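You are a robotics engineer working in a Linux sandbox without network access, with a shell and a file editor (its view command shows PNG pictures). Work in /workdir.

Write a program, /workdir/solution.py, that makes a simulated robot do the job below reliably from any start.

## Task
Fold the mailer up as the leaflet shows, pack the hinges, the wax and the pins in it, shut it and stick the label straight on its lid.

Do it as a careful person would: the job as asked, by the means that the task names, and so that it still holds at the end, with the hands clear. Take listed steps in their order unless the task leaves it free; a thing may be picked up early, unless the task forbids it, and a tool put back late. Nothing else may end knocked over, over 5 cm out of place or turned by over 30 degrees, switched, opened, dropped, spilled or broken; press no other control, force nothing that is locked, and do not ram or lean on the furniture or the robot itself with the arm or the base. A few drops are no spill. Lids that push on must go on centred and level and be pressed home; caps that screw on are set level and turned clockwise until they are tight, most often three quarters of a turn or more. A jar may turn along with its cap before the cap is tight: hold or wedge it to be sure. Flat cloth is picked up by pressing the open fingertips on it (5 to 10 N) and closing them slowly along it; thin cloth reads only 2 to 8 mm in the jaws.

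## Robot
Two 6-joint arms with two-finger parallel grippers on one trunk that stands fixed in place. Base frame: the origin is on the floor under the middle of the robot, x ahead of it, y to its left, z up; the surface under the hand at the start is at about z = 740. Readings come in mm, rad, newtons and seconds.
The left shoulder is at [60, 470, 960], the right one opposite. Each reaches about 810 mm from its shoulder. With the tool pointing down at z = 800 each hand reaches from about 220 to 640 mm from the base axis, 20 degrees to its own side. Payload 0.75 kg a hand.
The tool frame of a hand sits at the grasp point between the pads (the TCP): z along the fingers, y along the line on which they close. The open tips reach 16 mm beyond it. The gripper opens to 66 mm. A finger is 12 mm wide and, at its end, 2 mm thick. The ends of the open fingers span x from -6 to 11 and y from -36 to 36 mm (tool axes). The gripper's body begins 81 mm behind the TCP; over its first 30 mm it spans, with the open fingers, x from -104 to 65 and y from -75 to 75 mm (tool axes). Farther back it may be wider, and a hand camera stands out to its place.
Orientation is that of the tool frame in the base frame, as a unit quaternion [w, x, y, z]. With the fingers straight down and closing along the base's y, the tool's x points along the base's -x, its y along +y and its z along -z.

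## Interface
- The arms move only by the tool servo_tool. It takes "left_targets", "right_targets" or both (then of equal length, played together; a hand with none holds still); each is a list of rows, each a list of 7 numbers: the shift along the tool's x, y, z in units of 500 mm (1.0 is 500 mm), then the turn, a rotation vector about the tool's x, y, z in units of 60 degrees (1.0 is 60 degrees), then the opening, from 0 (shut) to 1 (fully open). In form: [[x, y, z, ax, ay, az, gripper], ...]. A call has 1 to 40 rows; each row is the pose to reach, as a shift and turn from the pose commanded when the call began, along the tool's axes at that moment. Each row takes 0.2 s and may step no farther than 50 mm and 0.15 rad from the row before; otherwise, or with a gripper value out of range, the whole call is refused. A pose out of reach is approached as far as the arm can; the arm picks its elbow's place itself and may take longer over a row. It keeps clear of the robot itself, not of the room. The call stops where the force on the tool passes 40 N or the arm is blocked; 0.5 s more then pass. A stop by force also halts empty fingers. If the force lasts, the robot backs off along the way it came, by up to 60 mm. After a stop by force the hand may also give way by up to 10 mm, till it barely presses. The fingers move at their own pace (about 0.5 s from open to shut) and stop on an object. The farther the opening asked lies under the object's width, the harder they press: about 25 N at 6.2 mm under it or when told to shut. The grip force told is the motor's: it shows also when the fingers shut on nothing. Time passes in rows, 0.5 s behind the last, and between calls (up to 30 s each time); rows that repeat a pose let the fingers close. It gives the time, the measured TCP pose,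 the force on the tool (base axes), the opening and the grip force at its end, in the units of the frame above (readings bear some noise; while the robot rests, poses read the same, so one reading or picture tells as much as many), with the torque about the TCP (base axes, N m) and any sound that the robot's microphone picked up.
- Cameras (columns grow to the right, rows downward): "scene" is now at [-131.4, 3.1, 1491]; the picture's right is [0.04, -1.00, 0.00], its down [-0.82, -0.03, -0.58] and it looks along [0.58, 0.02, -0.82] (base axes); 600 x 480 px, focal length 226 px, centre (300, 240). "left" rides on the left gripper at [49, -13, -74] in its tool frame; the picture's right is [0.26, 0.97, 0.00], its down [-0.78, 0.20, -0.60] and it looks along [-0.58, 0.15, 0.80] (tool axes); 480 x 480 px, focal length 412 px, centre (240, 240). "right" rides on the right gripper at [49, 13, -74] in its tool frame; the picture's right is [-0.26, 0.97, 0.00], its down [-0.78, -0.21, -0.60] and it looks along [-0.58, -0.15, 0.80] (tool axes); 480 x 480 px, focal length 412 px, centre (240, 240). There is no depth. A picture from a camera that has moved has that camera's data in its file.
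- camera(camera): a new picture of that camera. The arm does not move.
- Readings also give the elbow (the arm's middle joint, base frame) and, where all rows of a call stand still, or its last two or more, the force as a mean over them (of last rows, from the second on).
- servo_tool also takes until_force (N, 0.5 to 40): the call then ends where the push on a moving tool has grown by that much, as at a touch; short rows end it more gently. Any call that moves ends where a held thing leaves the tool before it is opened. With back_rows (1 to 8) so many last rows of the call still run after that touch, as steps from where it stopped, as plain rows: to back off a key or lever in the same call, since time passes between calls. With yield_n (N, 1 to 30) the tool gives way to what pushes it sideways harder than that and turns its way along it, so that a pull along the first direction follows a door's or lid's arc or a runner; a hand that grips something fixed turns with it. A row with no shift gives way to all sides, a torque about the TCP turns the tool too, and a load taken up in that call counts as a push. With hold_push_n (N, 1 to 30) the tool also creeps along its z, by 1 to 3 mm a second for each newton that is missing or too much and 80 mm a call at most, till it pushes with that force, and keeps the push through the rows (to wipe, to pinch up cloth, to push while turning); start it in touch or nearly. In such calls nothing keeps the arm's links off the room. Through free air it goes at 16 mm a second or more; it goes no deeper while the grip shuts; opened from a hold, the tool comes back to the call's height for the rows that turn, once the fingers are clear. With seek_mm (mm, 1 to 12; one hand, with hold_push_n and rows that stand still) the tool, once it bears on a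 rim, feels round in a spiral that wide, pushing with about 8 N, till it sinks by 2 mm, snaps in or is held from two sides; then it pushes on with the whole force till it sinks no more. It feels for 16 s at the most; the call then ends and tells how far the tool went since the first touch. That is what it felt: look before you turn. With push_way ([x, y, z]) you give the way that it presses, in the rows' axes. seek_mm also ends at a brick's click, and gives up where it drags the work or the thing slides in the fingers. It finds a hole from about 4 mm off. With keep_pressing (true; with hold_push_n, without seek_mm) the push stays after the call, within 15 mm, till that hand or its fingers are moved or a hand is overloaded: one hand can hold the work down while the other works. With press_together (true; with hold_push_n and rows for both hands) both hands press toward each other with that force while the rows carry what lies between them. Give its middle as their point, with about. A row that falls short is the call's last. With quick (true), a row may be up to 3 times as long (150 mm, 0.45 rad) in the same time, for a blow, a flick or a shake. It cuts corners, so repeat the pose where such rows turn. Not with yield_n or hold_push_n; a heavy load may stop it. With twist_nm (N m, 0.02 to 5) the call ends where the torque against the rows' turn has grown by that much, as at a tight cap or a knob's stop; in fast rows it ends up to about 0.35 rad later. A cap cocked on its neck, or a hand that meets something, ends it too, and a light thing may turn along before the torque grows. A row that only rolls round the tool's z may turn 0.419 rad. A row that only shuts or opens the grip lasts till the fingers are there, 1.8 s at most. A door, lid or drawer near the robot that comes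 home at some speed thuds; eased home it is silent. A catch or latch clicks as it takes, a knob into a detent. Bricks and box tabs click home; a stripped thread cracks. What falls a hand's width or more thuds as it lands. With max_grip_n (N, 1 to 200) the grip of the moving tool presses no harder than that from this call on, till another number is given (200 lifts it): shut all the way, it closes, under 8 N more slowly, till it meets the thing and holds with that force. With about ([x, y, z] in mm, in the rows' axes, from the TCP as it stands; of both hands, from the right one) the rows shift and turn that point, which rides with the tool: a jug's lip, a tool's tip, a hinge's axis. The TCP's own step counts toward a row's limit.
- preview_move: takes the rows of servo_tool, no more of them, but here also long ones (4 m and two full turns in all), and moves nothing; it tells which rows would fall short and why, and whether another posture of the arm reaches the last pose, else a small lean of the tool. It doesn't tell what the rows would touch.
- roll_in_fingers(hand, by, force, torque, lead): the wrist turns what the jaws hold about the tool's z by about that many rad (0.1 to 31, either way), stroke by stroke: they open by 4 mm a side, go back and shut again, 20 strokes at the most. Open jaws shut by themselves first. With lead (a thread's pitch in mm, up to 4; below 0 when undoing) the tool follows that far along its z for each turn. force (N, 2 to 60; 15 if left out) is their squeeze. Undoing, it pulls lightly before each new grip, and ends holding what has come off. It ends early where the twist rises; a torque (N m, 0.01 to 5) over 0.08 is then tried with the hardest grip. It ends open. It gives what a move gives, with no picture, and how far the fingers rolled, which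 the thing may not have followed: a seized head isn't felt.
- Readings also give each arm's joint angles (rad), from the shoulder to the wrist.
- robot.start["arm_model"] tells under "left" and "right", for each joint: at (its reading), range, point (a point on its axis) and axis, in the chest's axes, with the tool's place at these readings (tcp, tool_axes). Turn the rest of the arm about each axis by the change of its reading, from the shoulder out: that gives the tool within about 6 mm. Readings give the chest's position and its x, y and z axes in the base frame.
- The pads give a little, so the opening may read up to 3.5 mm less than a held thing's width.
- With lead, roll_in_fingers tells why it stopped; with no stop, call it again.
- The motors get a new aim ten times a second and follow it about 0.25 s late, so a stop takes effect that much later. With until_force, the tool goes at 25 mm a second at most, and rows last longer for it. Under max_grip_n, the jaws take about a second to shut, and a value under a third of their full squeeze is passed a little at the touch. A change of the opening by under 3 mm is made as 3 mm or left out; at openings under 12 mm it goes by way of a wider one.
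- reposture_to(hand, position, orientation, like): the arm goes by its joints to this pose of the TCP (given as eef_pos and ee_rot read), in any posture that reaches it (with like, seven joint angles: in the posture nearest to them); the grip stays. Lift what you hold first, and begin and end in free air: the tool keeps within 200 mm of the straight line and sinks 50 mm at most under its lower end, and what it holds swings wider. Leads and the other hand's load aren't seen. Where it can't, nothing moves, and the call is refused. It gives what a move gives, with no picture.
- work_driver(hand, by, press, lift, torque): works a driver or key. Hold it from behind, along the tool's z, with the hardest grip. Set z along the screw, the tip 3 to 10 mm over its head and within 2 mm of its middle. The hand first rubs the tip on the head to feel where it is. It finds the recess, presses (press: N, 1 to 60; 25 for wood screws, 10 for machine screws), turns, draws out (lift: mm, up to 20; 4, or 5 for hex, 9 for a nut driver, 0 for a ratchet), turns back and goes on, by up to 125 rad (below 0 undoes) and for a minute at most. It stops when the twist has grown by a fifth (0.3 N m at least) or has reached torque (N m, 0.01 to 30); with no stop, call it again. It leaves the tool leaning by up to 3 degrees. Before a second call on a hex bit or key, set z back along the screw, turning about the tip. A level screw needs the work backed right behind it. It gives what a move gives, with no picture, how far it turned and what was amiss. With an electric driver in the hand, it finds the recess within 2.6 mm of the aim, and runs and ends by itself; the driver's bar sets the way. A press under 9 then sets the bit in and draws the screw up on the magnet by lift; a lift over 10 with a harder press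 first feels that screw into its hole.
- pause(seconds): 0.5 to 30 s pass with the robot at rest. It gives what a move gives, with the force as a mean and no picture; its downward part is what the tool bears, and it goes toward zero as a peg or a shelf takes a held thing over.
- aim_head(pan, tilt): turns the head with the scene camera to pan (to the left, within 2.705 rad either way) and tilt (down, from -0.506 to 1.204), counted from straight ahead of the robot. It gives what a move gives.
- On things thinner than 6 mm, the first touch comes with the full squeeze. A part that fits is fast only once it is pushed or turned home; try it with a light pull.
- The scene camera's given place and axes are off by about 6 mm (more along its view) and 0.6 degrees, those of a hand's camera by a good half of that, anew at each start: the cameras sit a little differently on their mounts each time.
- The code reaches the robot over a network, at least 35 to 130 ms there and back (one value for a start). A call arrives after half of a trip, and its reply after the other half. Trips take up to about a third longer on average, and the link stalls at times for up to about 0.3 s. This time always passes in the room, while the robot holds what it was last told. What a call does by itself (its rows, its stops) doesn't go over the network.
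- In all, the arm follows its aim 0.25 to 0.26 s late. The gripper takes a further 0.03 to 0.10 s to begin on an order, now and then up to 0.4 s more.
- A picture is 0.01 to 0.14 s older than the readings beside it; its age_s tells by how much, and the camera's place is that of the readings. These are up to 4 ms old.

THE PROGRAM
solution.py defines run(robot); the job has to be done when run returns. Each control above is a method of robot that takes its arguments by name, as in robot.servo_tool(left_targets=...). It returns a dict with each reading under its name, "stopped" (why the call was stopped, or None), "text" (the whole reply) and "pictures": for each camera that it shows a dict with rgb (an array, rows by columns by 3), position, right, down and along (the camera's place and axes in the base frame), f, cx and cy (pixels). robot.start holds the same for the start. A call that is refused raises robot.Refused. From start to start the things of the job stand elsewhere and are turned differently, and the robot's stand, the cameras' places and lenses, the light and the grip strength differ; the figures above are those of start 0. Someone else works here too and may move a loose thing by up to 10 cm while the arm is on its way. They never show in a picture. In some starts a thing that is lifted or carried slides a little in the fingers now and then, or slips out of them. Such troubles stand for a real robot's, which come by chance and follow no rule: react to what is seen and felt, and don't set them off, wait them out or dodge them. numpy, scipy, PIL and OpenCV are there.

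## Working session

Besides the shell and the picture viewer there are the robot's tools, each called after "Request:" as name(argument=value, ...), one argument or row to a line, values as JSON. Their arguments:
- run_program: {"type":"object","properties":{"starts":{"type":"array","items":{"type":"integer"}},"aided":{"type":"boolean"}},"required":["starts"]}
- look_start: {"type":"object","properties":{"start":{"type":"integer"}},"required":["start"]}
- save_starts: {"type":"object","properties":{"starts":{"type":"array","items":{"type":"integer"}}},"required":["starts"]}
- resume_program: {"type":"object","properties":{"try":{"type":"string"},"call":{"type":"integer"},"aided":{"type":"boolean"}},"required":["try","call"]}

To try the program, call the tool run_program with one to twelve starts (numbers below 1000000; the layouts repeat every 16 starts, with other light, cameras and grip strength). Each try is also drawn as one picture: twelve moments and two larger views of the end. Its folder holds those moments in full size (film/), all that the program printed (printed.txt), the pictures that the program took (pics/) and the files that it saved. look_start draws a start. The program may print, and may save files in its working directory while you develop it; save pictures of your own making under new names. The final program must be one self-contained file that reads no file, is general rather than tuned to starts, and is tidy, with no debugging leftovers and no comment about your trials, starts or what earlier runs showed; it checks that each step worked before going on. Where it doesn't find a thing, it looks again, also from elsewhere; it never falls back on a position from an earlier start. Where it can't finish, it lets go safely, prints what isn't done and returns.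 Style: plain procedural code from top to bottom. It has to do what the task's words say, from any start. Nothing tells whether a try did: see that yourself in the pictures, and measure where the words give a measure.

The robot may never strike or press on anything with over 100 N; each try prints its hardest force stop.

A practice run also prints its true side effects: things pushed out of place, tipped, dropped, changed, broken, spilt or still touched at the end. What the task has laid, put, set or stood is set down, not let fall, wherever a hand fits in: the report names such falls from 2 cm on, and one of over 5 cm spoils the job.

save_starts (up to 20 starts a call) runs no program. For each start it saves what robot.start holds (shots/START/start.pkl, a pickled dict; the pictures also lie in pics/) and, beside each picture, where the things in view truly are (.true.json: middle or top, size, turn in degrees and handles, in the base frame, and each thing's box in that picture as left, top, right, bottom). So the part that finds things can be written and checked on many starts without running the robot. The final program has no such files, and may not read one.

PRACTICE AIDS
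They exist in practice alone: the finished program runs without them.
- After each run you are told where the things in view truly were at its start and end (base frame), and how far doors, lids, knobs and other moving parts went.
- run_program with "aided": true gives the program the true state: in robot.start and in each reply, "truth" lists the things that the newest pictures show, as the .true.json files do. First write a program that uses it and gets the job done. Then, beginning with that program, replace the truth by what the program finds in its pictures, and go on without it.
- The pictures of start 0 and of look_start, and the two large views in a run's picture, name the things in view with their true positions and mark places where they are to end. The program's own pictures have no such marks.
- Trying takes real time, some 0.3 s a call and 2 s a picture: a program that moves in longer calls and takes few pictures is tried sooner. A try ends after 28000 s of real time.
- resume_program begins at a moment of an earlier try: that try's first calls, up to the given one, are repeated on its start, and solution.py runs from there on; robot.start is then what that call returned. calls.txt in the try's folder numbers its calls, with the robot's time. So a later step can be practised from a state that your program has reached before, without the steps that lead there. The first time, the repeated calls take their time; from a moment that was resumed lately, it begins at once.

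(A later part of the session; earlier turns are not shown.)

```bash
cd /workdir; cat dev/p2_move.py; cat dev/p5_plan.py
```

```text
def begin(robot):
    S.update(robot=robot, reply=robot.start, cal={'scene': np.zeros(6)}, places=[], clicks=0, unsure=set(), trained=[], pinched=[], items={},
             seen={panel: 0.0 for panel in PANELS}, outcomes=[], fast=[], label_grip=None, bumped=False,
             green={name: np.array([-0.18, -0.1]) for name in PRIOR}, warmth={name: [] for name in PRIOR},
             dice=np.random.default_rng(1), sent={}, aim={}, grip={}, push={}, way={}, trim={}, bent={}, mount={})
    for h in HANDS:
        p, R = read_pose(robot.start, h)
        pic = robot.start['pictures'][h]
        S['cal'][h] = np.zeros(18)
        S['grip'][h], S['way'][h], S['trim'][h] = 1.0, np.zeros(6), np.zeros(6)
        S['mount'][h] = (R.T @ (pic['position'] - p), R.T @ pic_axes(pic))
        take_stock(h)


def take_stock(h):
    """At the start and after a stop, a hand's command is known only roughly, from where the hand is."""
    S['aim'][h], S['push'][h], S['bent'][h] = joints(h), np.zeros(3), np.zeros(6)
    S['sent'][h] = fk(h, S['aim'][h] - 0.75 * sag(S['aim'][h]))
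    S['unsure'].add(h)


def set_anew(h):
    """In free air: gives the robot a command that is known exactly."""
    q = S['aim'][h] - sag(S['aim'][h])
    p, R = S['sent'][h] = fk(h, q)
    call('reposture_to', hand=h, position=p.tolist(), orientation=np.roll(Rot.from_matrix(R).as_quat(), 1).tolist(), like=np.insert(q, 2, 0).tolist())
    S['unsure'].remove(h)


def call(tool, **arguments):
    """Uses one of the robot's controls, keeps its readings, and counts the clicks that were heard."""
    S['reply'] = getattr(S['robot'], tool)(**arguments)
    S['clicks'] += S['reply']['text'].count('click')
    return S['reply']


def pic_axes(pic):
    return Rot.from_matrix(np.array([pic['right'], pic['down'], pic['along']]).T).as_matrix()


def aimed(h):
    return true_fk(h, S['aim'][h])


def at(point, R, tool_point=TIP, grip=None, push=(0, 0, 0)):
    """A way point: a point of the tool at a point of the room, pushing there with a force (N)."""
    return np.asarray(point, float) - R @ tool_point, R, grip, np.asarray(push, float), tool_point


def trace(h, points, step, after=None):
    """Rows of joint angles, opening and extra deflection along straight lines through the way points."""
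    q, grip, push = after[:3] if after else (S['aim'][h], S['grip'][h], S['push'][h])
    p, R = true_fk(h, q)
    rows = []
    for p1, R1, grip1, push1, tool_point in points:
        spin = logm(R.T @ R1)
        a, b = p + R @ tool_point, p1 + R1 @ tool_point
        n = int(np.ceil(max(1, np.linalg.norm(b - a) / step, np.linalg.norm(spin) / min(0.11, step / 120), np.linalg.norm(push1 - push) / 4)))
        grip = grip if grip1 is None else grip1
        for t in np.arange(1, n + 1) / n:
            Rt, force = R @ expm(spin * t), push + (push1 - push) * t
            q = true_ik(h, a + (b - a) * t - Rt @ tool_point, Rt, q)
            rows.append((q, grip, force, jacobian(h, q, tool_point)[:3].T @ force / 1000 / STIFFNESS))
        p, R, push = p1, R1, push1
    return rows


def bearable(h, q, way, deflection):
    """The share of a push that can be given without a stop for force, since the joints' friction counts toward that."""
    friction, push = 1000 * np.linalg.lstsq(jacobian(h, q).T, (STIFFNESS * [LAG * way, deflection]).T, rcond=None)[0][:3].T
    return next((share for share in (1, 0.9, 0.8, 0.7, 0.6) if np.linalg.norm(friction + share * push) < 33), 0.5)


def lead(h, rows):
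    """Poses to command for the rows: each joint is led by the lag that its friction causes, and by what its weight and the push bend it."""
    (p0, R0), q0, bent, way, steps = S['sent'][h], S['aim'][h], S['bent'][h], S['way'][h], []
    for (q, grip, force, deflection), (next_q, *_) in zip(rows, rows[1:] + rows[-1:]):
        motion = 3 * (next_q - q0) if force.any() else q - q0
        way = np.clip(way + (motion + 0.3 * (deflection - bent)) / np.radians(0.06), -1, 1)
        p, R = fk(h, q + way * LAG - sag(q) + S['trim'][h] + deflection * bearable(h, q, way, deflection))
        spin = logm(R0.T @ R)
        n = int(max(np.linalg.norm(p - p0) / 48, np.linalg.norm(spin) / 0.145)) + 1
        steps += [(p0 + (p - p0) * t, R0 @ expm(spin * t), min(float(grip), 1)) for t in np.arange(1, n + 1) / n]
        p0, R0, q0, bent = p, R, q, deflection
    S['aim'][h], S['way'][h], S['grip'][h], S['push'][h], S['bent'][h] = q, way, grip, force, bent
    return steps


def play(rows, **options):
    """Sends each hand its rows, spread over the same time. Tells whether all were played."""
    steps = {h: lead(h, rows[h]) for h in rows}
    count = max(map(len, steps.values()))
    for first in range(0, count, 40):
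        targets = {}
        for h in steps:
            (p0, R0), part = S['sent'][h], [steps[h][k * len(steps[h]) // count] for k in range(first, min(first + 40, count))]
            targets[h + '_targets'] = [[*map(float, R0.T @ (p - p0) / 500), *map(float, logm(R0.T @ R) / np.radians(60)), grip] for p, R, grip in part]
            S['sent'][h] = part[-1][:2]
        reply = call('servo_tool', **targets, **options)
        if reply['stopped'] or 'short by' in reply['text']:
            return halted(rows, reply)
    return True


def halted(moving, reply):
    """A hand that lost what it held or fell short can go on; a stop by force is a bump."""
    stop = reply['stopped'] or ''
    for h in HANDS:
        if h in moving or h in stop:
            take_stock(h)
        elif stop:
            S['unsure'].add(h)
    if 'limit' in stop or 'blocked' in stop:
        raise Bumped(stop)
    return False


def together(points, step=9):
    return play({h: trace(h, points[h], step) for h in points})


def move(h, *points, step=25, **options):
    return play({h: trace(h, points, step)}, **options)


def settle(h, tolerance=0.8, tries=3):
    """In free air: steers the joints on to their aim."""
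    goal = S['aim'][h]
    for k in range(tries):
        q = joints(h)
        if np.linalg.norm(fk(h, goal)[0] - fk(h, q)[0]) < tolerance:
            break
        short = np.sign(goal - q) == np.sign(S['way'][h])
        S['trim'][h] = S['trim'][h] + np.clip(goal - q, -0.02, 0.02) * short
        S['aim'][h] = q
        play({h: [(goal, S['grip'][h], np.zeros(3), np.zeros(6))]})
    S['trim'][h] = np.zeros(6)


def jaws(h, width, force=200):
    """Only opens or shuts the grip, and gives the opening that it comes to."""
    S['grip'][h] = width / 66
    return call('servo_tool', **{h + '_targets': [[0, 0, 0, 0, 0, 0, width / 66]]}, max_grip_n=force)[h + '_gripper_width']


def wait(seconds):
    call('pause', seconds=seconds)


def crossing(h, start, end, lift, like=None):
    """The poses from one pose to another as the joints turn evenly, each lifted as much as a rule asks; and the angles without the lift."""
    q0, q1 = (true_ik(h, p + UP * max(lift(p, R), 0), R, q) for (p, R, *_), q in ((start, like), (end, None)))
    n = int(np.ceil(max(1, np.abs(q1 - q0) @ [14, 12, 10, 8, 8, 7.5] * 0.75, np.abs(q1 - q0).max() * 9)))
    middles = np.linspace(q0, q1, n + 1)
    p, R = map(np.array, zip(*[true_fk(h, q) for q in middles]))
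    lifts = list(map(lift, p, R)) - 12.0 * np.maximum(np.abs(np.arange(n + 1)[:, None] - np.arange(n + 1)) - 1, 0)
    return p + np.maximum(lifts.max(1), 0)[:, None] * UP, R, middles


def travel(h, *points, lift=None, step=25, **options):
    """Rises till the hand is over all that is near, crosses by turning the joints, and comes down through the way points."""
    height = max(rims(S['box'])[0][:, 2].max() + 25, TABLE + 110)
    lift = lift or (lambda p, R: height - (p + np.vstack([BODY, TIP]) @ R.T)[:, 2].min())
    first, *poses = zip(*crossing(h, aimed(h), points[0], lift, S['aim'][h]))
    clear = at(*first[:2], np.zeros(3))
    if h in S['unsure']:
        move(h, clear)
        set_anew(h)
    grip = S['grip'][h] if points[0][2] is None else points[0][2]
    rows = trace(h, [clear], 30) + [(true_ik(h, *pose), grip, np.zeros(3), np.zeros(6)) for pose in poses]
    return play({h: rows + trace(h, points, step, rows[-1])}, **options)


def has_label(h):
    return h == 'right' and S['label_grip'] is not None


def park(h):
    home = at([230, 480 * SIDE[h], 1060], DOWN, grip=float(not has_label(h)))
    if np.linalg.norm(aimed(h)[0] - home[0]) > 25:
        travel(h, home)


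def back_out():
    """Both hands let go (but not of the label), draw back the way they point, and park."""
    S['bumped'] = True
    for h in sorted(HANDS, key=lambda hand: -where(hand)[2]):
        for _ in range(3):
            try:
                p, R = true_fk(h, joints(h))
                S['trim'][h] = np.zeros(6)
                if p[2] < TABLE + 220:
                    jaws(h, 0 if has_label(h) else min(S['reply'][h + '_gripper_width'] + 12, 66))
                    move(h, at(p - 3 * R[:, 2], R, np.zeros(3)), at(p - 60 * R[:, 2] + 20 * UP, R, np.zeros(3)), step=12)
                park(h)
                break
            except (Bumped, S['robot'].Refused):
                pass
def lean(azimuth, elevation, roll, tilt=0.0):
    """The tool with its body toward an azimuth, at an elevation; roll 0 has the camera on top; tilt tips it toward the mailer's front."""
    back, e = rot_z(np.radians(azimuth))[:, 0], np.radians(elevation)
    return turn([1, 0, 0], tilt) @ frame(-np.cos(e) * back - np.sin(e) * UP, np.cos(e) * UP - np.sin(e) * back) @ rot_z(np.radians(roll))


def room(points, box=None):
    """Way points given in the mailer's frame (from the middle of its floor's card), as way points of the room."""
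    M, origin = placed('floor', box)
    return [(origin + M @ p, M @ R, grip, M @ push, tool_point) for p, R, grip, push, tool_point in points]


HULL = np.vstack([BODY, TIP, -200 * UP])
HULL = 8 * np.unique(np.round(np.linspace(HULL[:, None], HULL, 14).reshape(-1, 3) / 8), axis=0)


def hands_apart(a, b):
    """The least distance between two hands at way points."""
    return cKDTree(a[0] + HULL @ a[1].T).query(b[0] + HULL @ b[1].T)[0].min()


def height_at(points, heights):
    column, row = np.moveaxis(np.round(cells(points)).astype(int), -1, 0)
    return heights[np.clip(row, 0, heights.shape[0] - 1), np.clip(column, 0, heights.shape[1] - 1)]


def strain(h, p, R, load=0.0, heights=True):
    """For runs of poses (along the last axis): how near they come to the arm's limits. Under 1 they are in easy reach and clear of things."""
    q = ik(h, p, R) - S['cal'][h][:6]
    wrist = p - 200 * R[..., 2] - shoulder(h)
    over = [(np.hypot(wrist[..., 0], wrist[..., 1]) - 500) / (80 + 0.25 * np.minimum(wrist[..., 2] + 15, 0)), (np.linalg.norm(wrist, axis=-1) - 530) / 60,
            (q[..., 2] - 2.3) / 0.5, (np.abs(q[..., 3]) - 1.5) / 1.2, (q[..., 4] - 1.6) / 0.45, (0.8 - q[..., 4]) / 0.55, (np.abs(q[..., 5]) - 2.2) / 0.65]
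    heading = wrist * [1, 1, 0] / np.hypot(wrist[..., :1], wrist[..., 1:2])
    over += [load * np.abs(np.cross(heading, R[..., 2])[..., 2]) / 8, load * (heading * R[..., 2]).sum(-1) / 8]
    worst = np.array(np.maximum(np.max(over, (0, -1)), 9 * (np.abs(np.diff(q, axis=-2)) > 2.5).any((-1, -2))))
    near = worst < 1.3
    body = p[near][..., None, :] + np.vstack([BODY, TIP]) @ R[near].swapaxes(-1, -2)
    things = height_at(body, S['bulk'])
    things = things * (heights | (things > 40))
    hits = ((things > 0) & (body[..., 2] < TABLE + 1.1 * things + 6)) | ((body[..., 0] < 200) & (body[..., 2] < 858))
    hits[..., 0] |= ((wrist[near] + shoulder(h))[..., ::2] < [215, 886]).all(-1)
    tips = [body[..., -1, :] + side * (np.asarray(load) > 0)[..., None] * R[near][..., 1] for side in (-42, 42)]
    off_table = (body[..., -1, 2] < TABLE + 6) & (height_at(np.array(tips), S['table']) == 0).any(0)
    worst[near] = np.maximum(worst[near], 9 * (hits.any(-1) | off_table).any(-1))
    return worst


def strain_at(h, points, places):
    """The strain of way points in the mailer's frame, with the mailer at each of the places (x, y, yaw)."""
    M, origin = rot_z(places[:, 2])[:, None], np.c_[places[:, :2], np.full(len(places), TABLE + 1.5)][:, None]
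    p, R = np.array([point[0] for point in points]), np.array([point[1] for point in points])
    return strain(h, origin + (M @ p[..., None])[..., 0], M @ R, np.array([20.0 * (point[3][2] < -15) for point in points]))


def here():
    return np.array([[S['box'][k] for k in ('x', 'y', 'yaw')]])


def other(h):
    return HANDS[h == 'left']


def best_ways(job, places):
    """A job lists, for the working hand and then for the helping one, the ways it could go. Gives, for each working hand, the strains of all ways."""
    hands, job = (job[-1:], job[:-1]) if job[-1] in HANDS else (HANDS, job)
    wrists = [np.mean([p - 200 * R[:, 2] for way in ways for p, R, *_ in way], 0) for ways in job]
    apart = (rot_z(places[:, 2]) @ (wrists[0] - wrists[-1]))[:, 1]
    return {h: [np.array([strain_at(hand, way, places) for way in ways]) + 9 * (apart * SIDE[h] < -90) for hand, ways in zip((h, other(h)), job)] for h in hands}


def job_strain(job, places):
    """A tuple lists jobs of which any one will do."""
    if len(places) > 2000:
        return np.concatenate([job_strain(job, part) for part in np.array_split(places, 2)])
    if isinstance(job, tuple):
        return np.min([job_strain(variant, places) for variant in job], 0)
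    return np.min([np.max([part.min(0) for part in parts], 0) for parts in best_ways(job, places).values()], 0)


def choose(job):
    """The working hand and the easiest way for each hand, with the mailer where it is."""
    job = min(job, key=lambda variant: job_strain(variant, here())[0]) if isinstance(job, tuple) else job
    table = best_ways(job, here())
    h = min(table, key=lambda hand: max(part.min() for part in table[hand]))
    return [h] + [ways[part.argmin()] for ways, part in zip(job, table[h])]


GRID = np.stack(np.meshgrid(np.arange(245, 530, 15.0), np.arange(-105, 316, 15.0), np.radians(np.arange(-180, 180, 7.5)), indexing='ij'), -1)


def gap(a, b):
    """How far two places of the mailer are apart, in steps of the grid."""
    return np.hypot(np.linalg.norm((a - b)[..., :2], axis=-1) / 15, wrap((a - b)[..., 2]) / np.radians(7.5))


def crowding(places):
    """For the mailer at each place: 0 where it is free, 1 where it would nudge a small box, more where it may not go."""
    points = np.vstack([rims(at_origin(S['box']))[0][::5], [(u, v, TABLE) for u in (-104, 104) for v in (-60, 60)]])
    points = points @ rot_z(places[:, 2]).swapaxes(1, 2) + np.c_[places[:, :2], np.zeros(len(places))][:, None]
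    things = height_at(points, S['heights'])
    things = np.where(points[..., 2] < TABLE + things + 8, things, 0).max(1)
    on_table = height_at(points[:, -4:], S['table']).all(1)
    return np.where((things > 40) | (points[..., 0] < np.where(points[..., 2] > TABLE + 60, 210, 140)).any(1) | ~on_table, 100, things > 0)


def slide_costs():
    """What it takes to slide the mailer to each place of the grid, whether that place is a tight one, and a function that gives the way there."""
    start, shape, steps = here()[0], GRID.shape[:3], np.array([step for step in np.ndindex(3, 3, 3) if step != (1, 1, 1)])
    toll, away = 1 + 12 * np.array([crowding(row.reshape(-1, 3)) for row in GRID]).reshape(shape), gap(GRID, start)

    def neighbours(values, outside):
        padded = np.pad(np.pad(values, ((1, 1), (1, 1), (0, 0)), constant_values=outside), ((0, 0), (0, 0), (1, 1)), 'wrap')
        return np.array([padded[i:, j:, k:][:shape[0], :shape[1], :shape[2]] for i, j, k in steps])

    usable, grips, first = (toll < 100) | (away < 5), 0, 0
    for kind, _, strains in slide_holds(np.vstack([start, GRID[usable]])):
        firmness, grip = np.clip((0.95 - strains) / 0.3, 0, 1) + 0.015 * (strains < 1.06), np.zeros(shape, np.float32)
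        grip[usable] = firmness[1:]
        grips = grips + np.minimum(grip, neighbours(grip, 0)) * ((kind != 'fingers') | (steps[:, 2] == 1))[:, None, None, None]
        first = first + np.minimum(grip, firmness[0]) * ((kind != 'fingers') | (np.abs(wrap(GRID[..., 2] - start[2])) < 0.07))
    prices = (np.minimum(toll, np.where(away < 5, 60, np.inf)) + 0.6 / (grips + 0.0005)) * np.linalg.norm(steps - 1, axis=1)[:, None, None, None]
    cost = direct = np.where(away < 1.8, (np.minimum(toll, 60) + 0.6 / (first + 0.0005)) * away, np.inf)
    for _ in range(70):
        options = neighbours(cost, np.inf) + prices
        cost = np.minimum(cost, options.min(0))

    def way_to(index):
        nodes = [np.unravel_index(index, shape)]
        while cost[nodes[0]] < direct[nodes[0]]:
            nodes.insert(0, tuple((nodes[0] + steps[options[:, nodes[0][0], nodes[0][1], nodes[0][2]].argmin()] - 1) % shape))
        return np.array([start] + [GRID[node] for node in nodes])

    return np.where(toll < 100, cost, np.inf).ravel(), ((toll > 1) | (grips.max(0) < 0.5)).ravel(), way_to


def route(jobs, later, also):
    """A way over the table to a place where one of the jobs and all in also can be done with ease; more jobs and the later ones are a gain."""
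    cost, tight, way_to = slide_costs()
    places, nodes = GRID.reshape(-1, 3), np.flatnonzero(cost < 2500)
    strains = np.array([job_strain(job, places[nodes]) for job in jobs])
    nodes, strains = nodes[strains.min(0) < 1.08], strains[:, strains.min(0) < 1.08]
    if not len(nodes):
        return here()
    worst = np.max([strains.min(0)] + [np.minimum(job_strain(job, places[nodes]), 2) for job in also], 0)
    easy = np.zeros(GRID.shape[:3])
    easy.flat[nodes] = worst < 0.93
    leeway = uniform_filter(easy, 3, mode=('nearest', 'nearest', 'wrap')).flat[nodes]
    score, going = cost[nodes] * 0.5 + 10 * tight[nodes] + 30 * worst ** 2 + 100 * (worst > 0.88) - 30 * leeway - 14 * (strains < 0.75).sum(0), 1
    for job in later:
        going = np.minimum(going, np.clip((0.95 - job_strain(job, places[nodes])) / 0.25, 0, 1))
        score -= 12 * going
    return way_to(nodes[score.argmin()])
```

```bash
cd /workdir; cat dev/l4.py; cat dev/sim.py; cat dev/t1.py; cat dev/dbg.py
```

```text
exec(open('/workdir/dev/k2.py').read().split("if __name__")[0])
def log(*a): pass
for f in sorted(glob.glob('/workdir/runs/119_*/log.txt')):
    run = f.split('/')[-2]; L = open(f).read().split('\n'); out = []
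    for l in L:
        if ' PACK ' in l:
            n, name = int(l.split()[0]), l.split()[2]
            if name == 'wax': continue
            state_at(run, n); place, size = item = S['items'][name]; t0 = time.time()
            pairs = [(grasp_at(place, size, rot_z(half) @ way[0][1]), room(way)[0]) for way in slot_ways(name, size) for half in (-np.pi / 2, np.pi / 2)]
            grasp, target = min(pairs, key=lambda pair: ease(*pair)); stops = lowest_stops(size, grasp, target); lift = low_over(size)
            z = np.concatenate([crossing('left', a, b, lift)[0][:, 2] for a, b in zip([grasp] + stops, stops)]) - target[0][2]
            z0 = crossing('left', grasp, shifted(target, 62 * UP), lift)[0][:, 2] - target[0][2]
            worst = max(strain('left', *crossing('left', a, b, lift)[:2], heights=False) for a, b in zip([grasp] + stops, stops))
            print(run, name, (here()[0] * [1, 1, 57.3]).round(), 'old n%d max %.0f' % (len(z0), z0.max()), 'new n%d max %.0f n>75 %d' % (len(z), z.max(), (z > 75).sum()), *[in_box_frame(s[0])[:2].round() for s in stops], '%.2f' % worst, '%.1fs' % (time.time() - t0))
# the feeder check from the scene camera
for run in sorted(glob.glob('/workdir/runs/119_*')):
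    L = open(run + '/log.txt').read().split('\n'); n = [int(l.split()[0]) for l in L if 'STICK_LABEL' in l]
    if not n: continue
    m = [int(l.split()[0]) for l in L if 'PRESS_LABEL' in l or 'TACK_LABEL' in l][-1]; state_at(run.split('/')[-1], m)
    pics = sorted(glob.glob(run + '/pics/*scene.png'), key=lambda f: int(f.split('/')[-1].split('_')[0]))
    print(run[-7:], ''.join('01'[int(on_feeder(load(f)))] for f in pics[:3] + pics[-30:]))
import sys, time, pickle, json, glob, gzip, os
exec(open('/workdir/final.py').read())
exec(open('/workdir/dev/off.py').read().replace("exec(open('/workdir/solution.py').read())", ''))
np.set_printoptions(precision=0, suppress=True)
real_map, real_look, rc, rp = map_things, look, choose, plan_slide
for seed in map(int, sys.argv[1:] or range(16)):
    n = seed % 16; t0 = time.time(); map_things, look = real_map, real_look; rng = np.random.default_rng(seed)
    fake_heights(n); T = S['T']; H = S['heights']
    S['heights'] = H * ((H > 40) | (MAP_Y > 470)); S['bulk'] = np.maximum(S['heights'], cv2.dilate(S['heights'] * (S['heights'] > 40), disk(5)))
    S['label'] = np.r_[T['label']['centre'][:2], np.radians(T['label']['yaw'])]
    folders = sorted(f for f in glob.glob('/workdir/runs/1[1-9]*_start*') if int(f.split('start')[-1]) % 16 == n and int(f.split('/')[-1][:3]) >= 117 and os.path.exists(f + '/log.txt') and 'PINCH_UP' in open(f + '/log.txt').read() and 'RESUME' not in open(f + '/log.txt').read())
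    if folders:
        k = int(next(l for l in open(folders[0] + '/log.txt') if 'PINCH_UP' in l).split()[0])
        _, s, m = pickle.load(gzip.open(folders[0] + '/mark_%d.pkl' % k, 'rb'))
        S.update({k: v.astype(np.float32 if k in ('heights', 'bulk') else np.uint8) for k, v in m.items()}); S['items'] = s['items']
        if seed >= 16 or 1: S['cal'] = s['cal']
    if seed >= 16:
        for _ in range(500):
            S['box'].update(x=rng.uniform(290, 470), y=rng.uniform(-10, 215), yaw=rng.uniform(-np.pi, np.pi))
            if crowding(here())[0] == 0: break
    out = ['(%.0f,%.0f,%.0f)' % tuple(here()[0] * [1, 1, 57.3])]; S['trained'] = ['left']
    def nop(*a, **k): return True
    for f in 'park look map_things move travel settle wait press_on lift_off stroke follow together find_item peel_label lay_label back_out'.split(): globals()[f] = nop
    def locate(*a):
        x = rng.normal(size=3) * ((7, 7, 0.05) if sys._getframe(1).f_code.co_name == 'slide' else (3, 3, 0.015))
        for k, d in zip(('x', 'y', 'yaw'), x): S['box'][k] += d
    S['reply'] = dict(S['reply'], left_gripper_force=9, right_gripper_force=9)
    def jaws(*a): S['clicks'] += 2; return 0
    def where(h, point=TIP): return S['last'][h][0] + S['last'][h][1] @ point
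    def move(h, *points, **k): S.setdefault('last', {})[h] = points[-1]; return True
    def aimed(h): return S['last'][h][:2]
    def choose(job):
        r = rc(job); out.append('%s%s%.0f' % (sys._getframe(1 + (sys._getframe(1).f_code.co_name == 'take_up')).f_code.co_name.replace('fold_', '')[:3], r[0][0].upper(), 10 * job_strain(job, here())[0])); return r
    def plan_slide(path, f):
        r = rp(path, f)
        if not r: out.append('NOHOLD'); return r
        n = len(next(iter(r[2].values()))); worst = slide_holds(path[:n])[r[0]][2].max()
        out.append('%s%s%s(%.0f,%.0f,%.0f)' % (r[1][0], '!' * int(worst > 0.99) + '!' * int(worst > 1.08), '>' if n == len(path) else '~', *(path[n - 1] * [1, 1, 57.3]))); return r
    try:
        nv = len(blank_views('right')[0]); label = S.pop('label')
        if nv < 100: bring([middle_job()], [[pinch_ways('tuck')], back_job()]); out.append('v%d' % len(blank_views('right')[0]))
        S['trained'].append('right'); S['label'] = label; S['label_grips'] = label_grips()
        fold_back(0); S['box'].update({'tuck': 20., 'back ear-': -14., 'back ear+': -14., 'back': 83., 'lid': -32.}); locate(); fold_front(0); locate(); lift_flaps('inner-', 'inner+')
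        work('ear', lambda: under(65, 'back ear-', 'front ear-', 'back ear+', 'front ear+'), fold_ear, 10)
        work('roll', unrolled, roll_side, 7)
        work('wing', lambda: under(79, 'wing-', 'wing+'), fold_wing, 6)
        bring([pack_job()], [tuck_job(), shut_job(), label_job()]); out.append('pack')
        S['items'] = {k: (np.r_[spot('floor', SLOTS[k], 0)[:2], S['box']['yaw'] + np.pi / 2, 0], ITEMS[k]) for k in ITEMS}
        fold_tuck(0); locate(); tuck_in(0); locate(); press_lid(); locate(); bring([label_job()]); out.append('lab%.0f' % (10 * job_strain(label_job(), here())[0])); press_label()
    except Failed as e: out.append('FAILED %s' % e)
    print(seed, '%.0fs' % (time.time() - t0), sum('(' in o for o in out) - 1, ' '.join(out), flush=True)
D['spare'] = 2
_pack = pack
def pack(name):
    try: _pack(name)
    except Failed: pass
def _col(r, h):
    if D.get('dab') and S.get('T'):
        truth(); b = true_box(); log('dab', np.round([b['x'], b['y'], np.degrees(b['yaw'])], 1), lab())
hook('settle', after=lambda r, h, *a: _col(r, h), nest=False)
hook('press_label', lambda: D.update(dab=True), lambda r: D.update(dab=False), nest=False)
def _tk(r, *a, **k):
    if D.get('tack') and S.get('T'):
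        truth(); log('tack', a[0][0], np.round(placed('floor')[0].T @ (where(a[0]) - placed('floor')[1])), lab())
hook('move', after=_tk, nest=False)
hook('tack_label', lambda g: D.update(tack=True), lambda r, g: D.update(tack=False), nest=False)


import pickle, time, traceback
np.set_printoptions(precision=1, suppress=True, linewidth=250)
NAMES = {'front wall': 'front', 'back wall': 'back', 'lid': 'lid', 'tuck flap': 'tuck'}
for a_, b_ in (('left ', '-'), ('right ', '+')):
    NAMES.update({a_ + k: v + b_ for k, v in {'front ear': 'front ear', 'back ear': 'back ear', 'outer wall': 'outer', 'wall top': 'top', 'inner wall': 'inner', 'lid wing': 'wing'}.items()})
D = dict(depth=0, t0=time.time(), peek=True, sync=True, nv=0)
def log(*a):
    with open('log.txt', 'a') as f: print('%4d' % getattr(S.get('robot'), 'n', 0), ' ' * D['depth'], *a, file=f)
def note(reply):
    S.setdefault('T', {}).update({t['name']: t for t in reply.get('truth', [])})
    if reply.get('truth'):
        S['fresh'] = {t['name'] for t in reply['truth']}; S.setdefault('age', {}).update({t['name']: getattr(S.get('robot'), 'n', 0) for t in reply['truth']})
def true_box():
    T = S.get('T', {}); box = dict(S['box'], **{k: T['mailer ' + n]['now'] for n, k in NAMES.items() if 'mailer ' + n in T})
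    m, age = T.get('mailer'), S.get('age', {})
    if m and min(age.get('mailer %s wall top' % k, 0) for k in ('left', 'right')) > age.get('mailer', 0) and box['outer-'] > 80 and box['outer+'] > 80:
        a, b = (np.array(T['mailer %s wall top' % k]['centre'][:2]) for k in ('left', 'right'))
        m = dict(centre=(a + b) / 2, yaw=np.degrees(np.arctan2(*(b - a)[::-1])), tilt=0)
    if m: box.update(x=m['centre'][0], y=m['centre'][1], yaw=np.radians(m['yaw']), tilt=m['tilt'])
    return box
def fresh(k, within=6):
    return any(v == k and S['robot'].n - S.get('age', {}).get('mailer ' + n, -99) <= within for n, v in NAMES.items())
def sync():
    if D['sync']: S['box'].update({k: v for k, v in true_box().items() if k in PANELS and fresh(k)})
def truth(cam='scene'):
    S['robot'].camera(camera=cam)
SHORT = lambda k: k.replace('front ', 'f').replace('back ', 'b').replace('outer', 'o').replace('inner', 'i').replace('top', 't').replace('wing', 'w').replace('ear', 'e')
def state(b=None):
    t = b is None; b = b or true_box()
    return '(%.0f %.0f %.0f%s) ' % (b['x'], b['y'], np.degrees(wrap(b['yaw'])), ' t%d' % b['tilt'] if b.get('tilt') else '') + ' '.join('%s%s%.0f' % (SHORT(k), ':' if not t or fresh(k) else '?', b[k]) for k in PANELS if abs(b[k]) > 3.5 and not (k[-1] in '+-' and k[:4] != 'wing' and b['outer' + k[-1]] > 85 and b['inner' + k[-1]] > 84 and k[:5] != 'inner'))
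def brief(h, tag='', pt=TIP):
    p, R = aimed(h); M = rot_z(S['box']['yaw'])
    log(tag, h[0], 'e', np.round(M.T @ (where(h, pt) - p - R @ pt)).astype(int), 'F', np.round(M.T @ np.array(S['reply'][h + '_force'])).astype(int), 'g', round(S['reply'][h + '_gripper_width']), round(S['reply'][h + '_gripper_force']), state())
class Counted:
    def __init__(self, robot, n): self.robot, self.n, self.start, self.Refused = robot, n, robot.start, robot.Refused
    def __getattr__(self, name):
        def call(**k):
            try: r = getattr(self.robot, name)(**k)
            except self.Refused as e: log('REFUSED', e); raise
            self.n += 1
            note(r)
            if name == 'camera': D['raw'] = r['pictures'][k['camera']]['rgb']
            snd = [x for x in r['text'].split('\n') if 'sound' in x or 'click' in x or 'heard' in x or 'short by' in x]
            if snd or r.get('stopped'): log('!', r.get('stopped'), str(snd)[:160])
            return r
        return call
def mark(name):
    pickle.dump((S['robot'].n, {k: v for k, v in S.items() if k not in ('robot', 'reply', 'heights', 'bulk', 'table', 'free')}, {k: S[k].astype(np.int16) for k in ('heights', 'bulk', 'table', 'free') if k in S}), __import__('gzip').open('mark_%d.pkl' % S['robot'].n, 'wb'))
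def restore(robot, run, n):
    import glob, gzip
    folder = glob.glob('/workdir/runs/%s*' % run)[0]
    k = max(k for k in (int(f.split('_')[-1][:-4]) for f in glob.glob(folder + '/mark_*.pkl')) if k <= n)
    _, s, m = pickle.load(gzip.open(folder + '/mark_%d.pkl' % k, 'rb'))
    S.update(s, robot=Counted(robot, n), reply=getattr(robot, 'start', None)); S.update({k: v.astype(np.float32 if k in ('heights', 'bulk') else np.uint8) for k, v in m.items()})
    S.setdefault('fast', []); S.setdefault('bumped', False); S.setdefault('label_grip', None); S.setdefault('bent', {h: np.zeros(6) for h in HANDS})
    if k < n:
        S['box'].update(pickle.load(open(folder + '/views_%04d.pkl' % n, 'rb'))['got'])
        for h in HANDS if S['reply'] else (): take_stock(h)
def shot(h, name, box=None):
    v = look(h); im = np.ascontiguousarray(np.asarray(v['raw'], np.uint8)[..., ::-1])
    for k, sh in SHAPES.items():
        R, p = placed(k, box); P = np.c_[sh, np.zeros(len(sh))] @ R.T + p
        for a, b in zip(P, np.roll(P, -1, 0)):
            L = np.linspace(a, b, 12); L = L[(L - v['eye']) @ v['axes'][:, 2] > 15]
            if len(L) > 1: cv2.polylines(im, [np.round(project(v, L).clip(-3000, 3000) * 16).astype(np.int32)], False, (0, 0, 255), 1, cv2.LINE_AA, 4)
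    for g in HANDS:
        for s in (-1, 1): cv2.circle(im, tuple(np.round(project(v, where(g, TIP + [0, s * S['reply'][g + '_gripper_width'] / 2, 0])).clip(-3000, 3000)).astype(int).tolist()), 3, (255, 255, 0), 1)
    cv2.putText(im, name, (5, 20), 0, 0.6, (255, 0, 0), 2); cv2.imwrite('shot_%04d.png' % S['robot'].n, im)
    return v
def lab():
    L = S['T'].get('label'); b = true_box()
    return L and ('label' + '?' * ('label' not in S['fresh']), rot_z(-b['yaw']) @ (np.array(L['centre']) - [b['x'], b['y'], TABLE]), round(wrap(L['yaw'] - np.degrees(b['yaw']), 360)), L['tilt'])
def hook(name, before=None, after=None, nest=True):
    f = globals()[name]
    def g(*a, **k):
        if before: before(*a, **k)
        D['depth'] += nest
        try: r = f(*a, **k)
        except (Failed, Bumped) as e: log('X', name, e); raise
        finally: D['depth'] -= nest
        if after: after(r, *a, **k)
        return r
    globals()[name] = g
def _step(name):
    def before(*a, **k): mark(name); log(name.upper(), *[x for x in a if isinstance(x, (str, list))], 't=%d' % (time.time() - D['t0']))
    hook(name, before)
for n_ in 'calibrate clear_table pinch_up fold_back fold_front fold_ear square_up roll_side pack fold_wing fold_tuck tuck_in press_lid stick_label tack_label press_label back_out'.split(): _step(n_)
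def _look(view, name): view['raw'] = D.get('raw')
hook('look', after=_look)
def _premeasure(views, guesses): D['prior'] = dict(S['box']); D['guesses'] = [dict(g) for g in guesses]
def _measured(ok, views, guesses):
    b, box = true_box(), S['box']; D['nv'] += 1
    keep = [dict({k: v[k] for k in ('name', 'f', 'centre', 'given', 'joints', 'eye', 'axes')}, jpg=cv2.imencode('.jpg', np.asarray(v['raw'], np.uint8), [cv2.IMWRITE_JPEG_QUALITY, 95])[1]) for v in views]
    pickle.dump(dict(views=keep, prior=D['prior'], guesses=D['guesses'], fast=S['fast'], true=b, fresh=[k for k in PANELS if fresh(k)], cal=S['cal'], mount=S['mount'], items=S['items'], got=dict(box)), open('views_%04d.pkl' % S['robot'].n, 'wb'))
    off = ' '.join('%s%+.0f' % (SHORT(k), box[k] - b[k]) for k in PANELS if fresh(k) and k not in locked(box) and abs(box[k] - b[k]) > 5)
    log('seen' if ok else 'UNSEEN', views[0]['name'][0], np.array([box['x'] - b['x'], box['y'] - b['y'], np.degrees(wrap(box['yaw'] - b['yaw']))]), len(views), state() if S.get('T') else state(box), off and '| ' + off)
hook('make_out', _premeasure, _measured)
hook('route', after=lambda r, *a: log('route', len(r), r[-1] * [1, 1, 57.3]))
def _plan(r, path, f):
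    if not r: return log('no hold')
    n = len(next(iter(r[2].values()))); log('slide', r[1], r[0], *[h[0] for h in r[2]], '%d/%d' % (n, len(path)), path[n - 1] * [1, 1, 57.3])
hook('plan_slide', after=_plan)
hook('drag', after=lambda r, ways: log('  end', *[x for h in ways for x in (np.round(where(h, ways[h][0][4]) - aimed(h)[0] - aimed(h)[1] @ ways[h][0][4]), np.round(S['push'][h]), np.round(S['reply'][h + '_force']))]))
hook('choose', after=lambda r, job: log('by', r[0], '%.2f' % job_strain(job, here())[0]))
hook('adjust', after=lambda r, learn: D.update(misfit=r) if learn else None)
hook('calibrate', after=lambda r, h: log('cal %.2f' % D['misfit'], [sum(f['name'] == h for f in p['fits']) for p in S['places']], np.degrees(S['cal'][h][:6]), S['cal'][h][6:9], S['cal'][h][12:15]), nest=False)
def _item(r, name):
    t = S['T'].get(name); log('item', name, r[0][:2], r[1][2], t and (r[0][:2] - t['centre'][:2], round(wrap(np.degrees(r[0][2]) - t['yaw'], 180)), t['foot_top_z'], t['tilt']), in_box_frame(item_corners(*r)).mean(0)[:2] if in_mailer(r) else '')
hook('find_item', after=_item)
hook('item_in', after=lambda r, view, name: r[1] > 2.5 and log('item?', name, round(r[1], 1)))
hook('shift_item', lambda name, item, grasp, stops, target: log('shift', name, '%.2f %.2f' % (ease(grasp), ease(target)), target[0], *[in_box_frame(s[0]).round() for s in stops]))
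hook('jaws', after=lambda r, h, w, *a: w == 0 and log('grip', h[0], r, S['reply'][h + '_gripper_force']))
def _stroke(r, h, points, *a):
    if D['peek'] and S.get('T'): truth()
    brief(h, 'stroke %.0fN' % np.linalg.norm(S['push'][h]), points[-1][4])
hook('stroke', after=_stroke)
def _label(r):
    L = S['T'].get('label'); log('label', S['label'] * [1, 1, 57.3], L and (S['label'][:2] - L['centre'][:2], round(wrap(np.degrees(S['label'][2]) - L['yaw'], 360), 1)), len(S['label_grips']))
hook('find_label', after=_label)
hook('peel_label', lambda grip: log('peel', grip, S['label_grips'][grip]))
hook('label_error', after=lambda r, c: log('label off', rot_z(-S['box']['yaw']) @ r[0], round(r[1], 1), lab()))
hook('snap', after=lambda r, *a: r[1] < 0.6 and log('snap share', r[1]))
_run, _begin = run, begin
def begin(robot):
    _begin(robot); note(robot.start)
def run(robot):
    try: _run(Counted(robot, 0))
    except Exception: log('CRASH', traceback.format_exc()[-900:]); print('crash')
    log('END t=%d' % (time.time() - D['t0']), state() if S.get('T') else '', lab() if S.get('T') else '')
def go_on(robot, options):
    """options: (try, call, keyword of the line of run to begin with)"""
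    import glob
    for name, n, word in options:
        line = open(glob.glob('/workdir/runs/%s*' % name)[0] + '/calls.txt').read().split('\n')[n - 1].split()
        if abs(float(line[1]) - robot.start['t']) < 0.3: break
    else: raise Exception('no such moment %s' % robot.start['t'])
    robot.start['pictures'] = dict(pickle.load(open('/workdir/shots/0/start.pkl', 'rb'))['pictures'], **robot.start.get('pictures', {}))
    restore(robot, name, n); note(robot.start); log('RESUME', name, n)
    src = open('/workdir/dev/p99_run.py').read(); body = src[src.index('    try:'):].split('\n')
    k = next(i for i, l in enumerate(body) if word in l)
    try: exec('if 1:\n' + '\n'.join(body[:1] + body[k:]), dict(globals(), robot=robot))
    except Exception: log(traceback.format_exc()); raise
    log('END t=%d' % (time.time() - D['t0']), state() if S.get('T') else '', lab() if S.get('T') else '')
_work = work
def work(what, left, action, tries=4, needed=True):
    return _work(what, left, action, min(tries, len(left()) + D.get('spare', 9)), needed)
WATCH = {'roll_side': 'helper', 'fold_wing': 'scene', 'fold_tuck': 'scene', 'tuck_in': 'scene', 'press_lid': 'scene'}
def _watching(name):
    f = globals()[name]
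    def g(*a):
        D['watch'] = name; D['hand'] = None
        try: return f(*a)
        finally: D['watch'] = None
    globals()[name] = g
for n_ in WATCH: _watching(n_)
def _quiet(name):
    f = globals()[name]
    def g(*a, **k):
        w, D['watch'] = D.get('watch'), None
        try: return f(*a, **k)
        finally: D['watch'] = w
    globals()[name] = g
for n_ in 'bring locate lift_flaps take_up lift_off travel press_on draw_back back_out settle'.split(): _quiet(n_)
hook('choose', after=lambda r, job: D.update(hand=r[0]), nest=False)
def _watch(tag):
    if not (D.get('watch') and D.get('hand') and S.get('T')): return
    h = D['hand']; before = true_box()
    truth(other(h) if WATCH[D['watch']] == 'helper' else 'scene')
    b = true_box(); M, o = placed('floor'); out = []
    for g in (h, other(h)):
        if where(g)[2] < TABLE + 260: out += [g[0], np.round(M.T @ (where(g) - o)).astype(int), np.round(M.T @ (where(g) - aimed(g)[0] - aimed(g)[1] @ TIP)).astype(int), 'F', np.round(M.T @ np.array(S['reply'][g + '_force'])).astype(int), 'g%.0f/%.0f' % (S['reply'][g + '_gripper_width'], S['reply'][g + '_gripper_force'])]
    keys = [k for k in PANELS if (k[:3] in ('out', 'top', 'inn') and 3 < b['outer' + k[-1]]) == (D['watch'] == 'roll_side') and (k[:3] in ('out', 'top', 'inn')) == (D['watch'] == 'roll_side') and 'ear' not in k and k not in ('front', 'back') and fresh(k, 0)]
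    log('w', tag, *out, '|', np.round(M.T @ [b['x'] - S['box']['x'], b['y'] - S['box']['y'], 0])[:2].astype(int), round(np.degrees(wrap(b['yaw'] - S['box']['yaw']))), *['%s%.0f' % (SHORT(k), b[k]) for k in keys])
hook('together', after=lambda r, *a: D.get('watch') != 'roll_side' and _watch('t'), nest=False)
hook('move', after=lambda r, *a, **k: _watch('m'), nest=False)
hook('jaws', after=lambda r, *a: _watch('j'), nest=False)
def note_pinch(level, card, table, w): log('pinch level %.1f card %.1f table %.1f w %.1f g %.1f' % (level, card - TABLE, table - TABLE, w, S['reply'][D.get('by') + '_gripper_force']), np.round(S['reply'][D.get('by') + '_force']))
hook('choose', after=lambda r, job: D.update(by=r[0]), nest=False)
def _pj(r, h, w, *a):
    if D.get('in_pinch') and a == (10,): log('pinch w %.1f g %.1f' % (r, S['reply'][h + '_gripper_force']), np.round(S['reply'][h + '_force']), 'z %.1f' % (where(h)[2] - TABLE))
hook('jaws', after=_pj, nest=False)
hook('pinch_up', lambda *a: D.update(in_pinch=True), lambda *a: D.update(in_pinch=False), nest=False)
```

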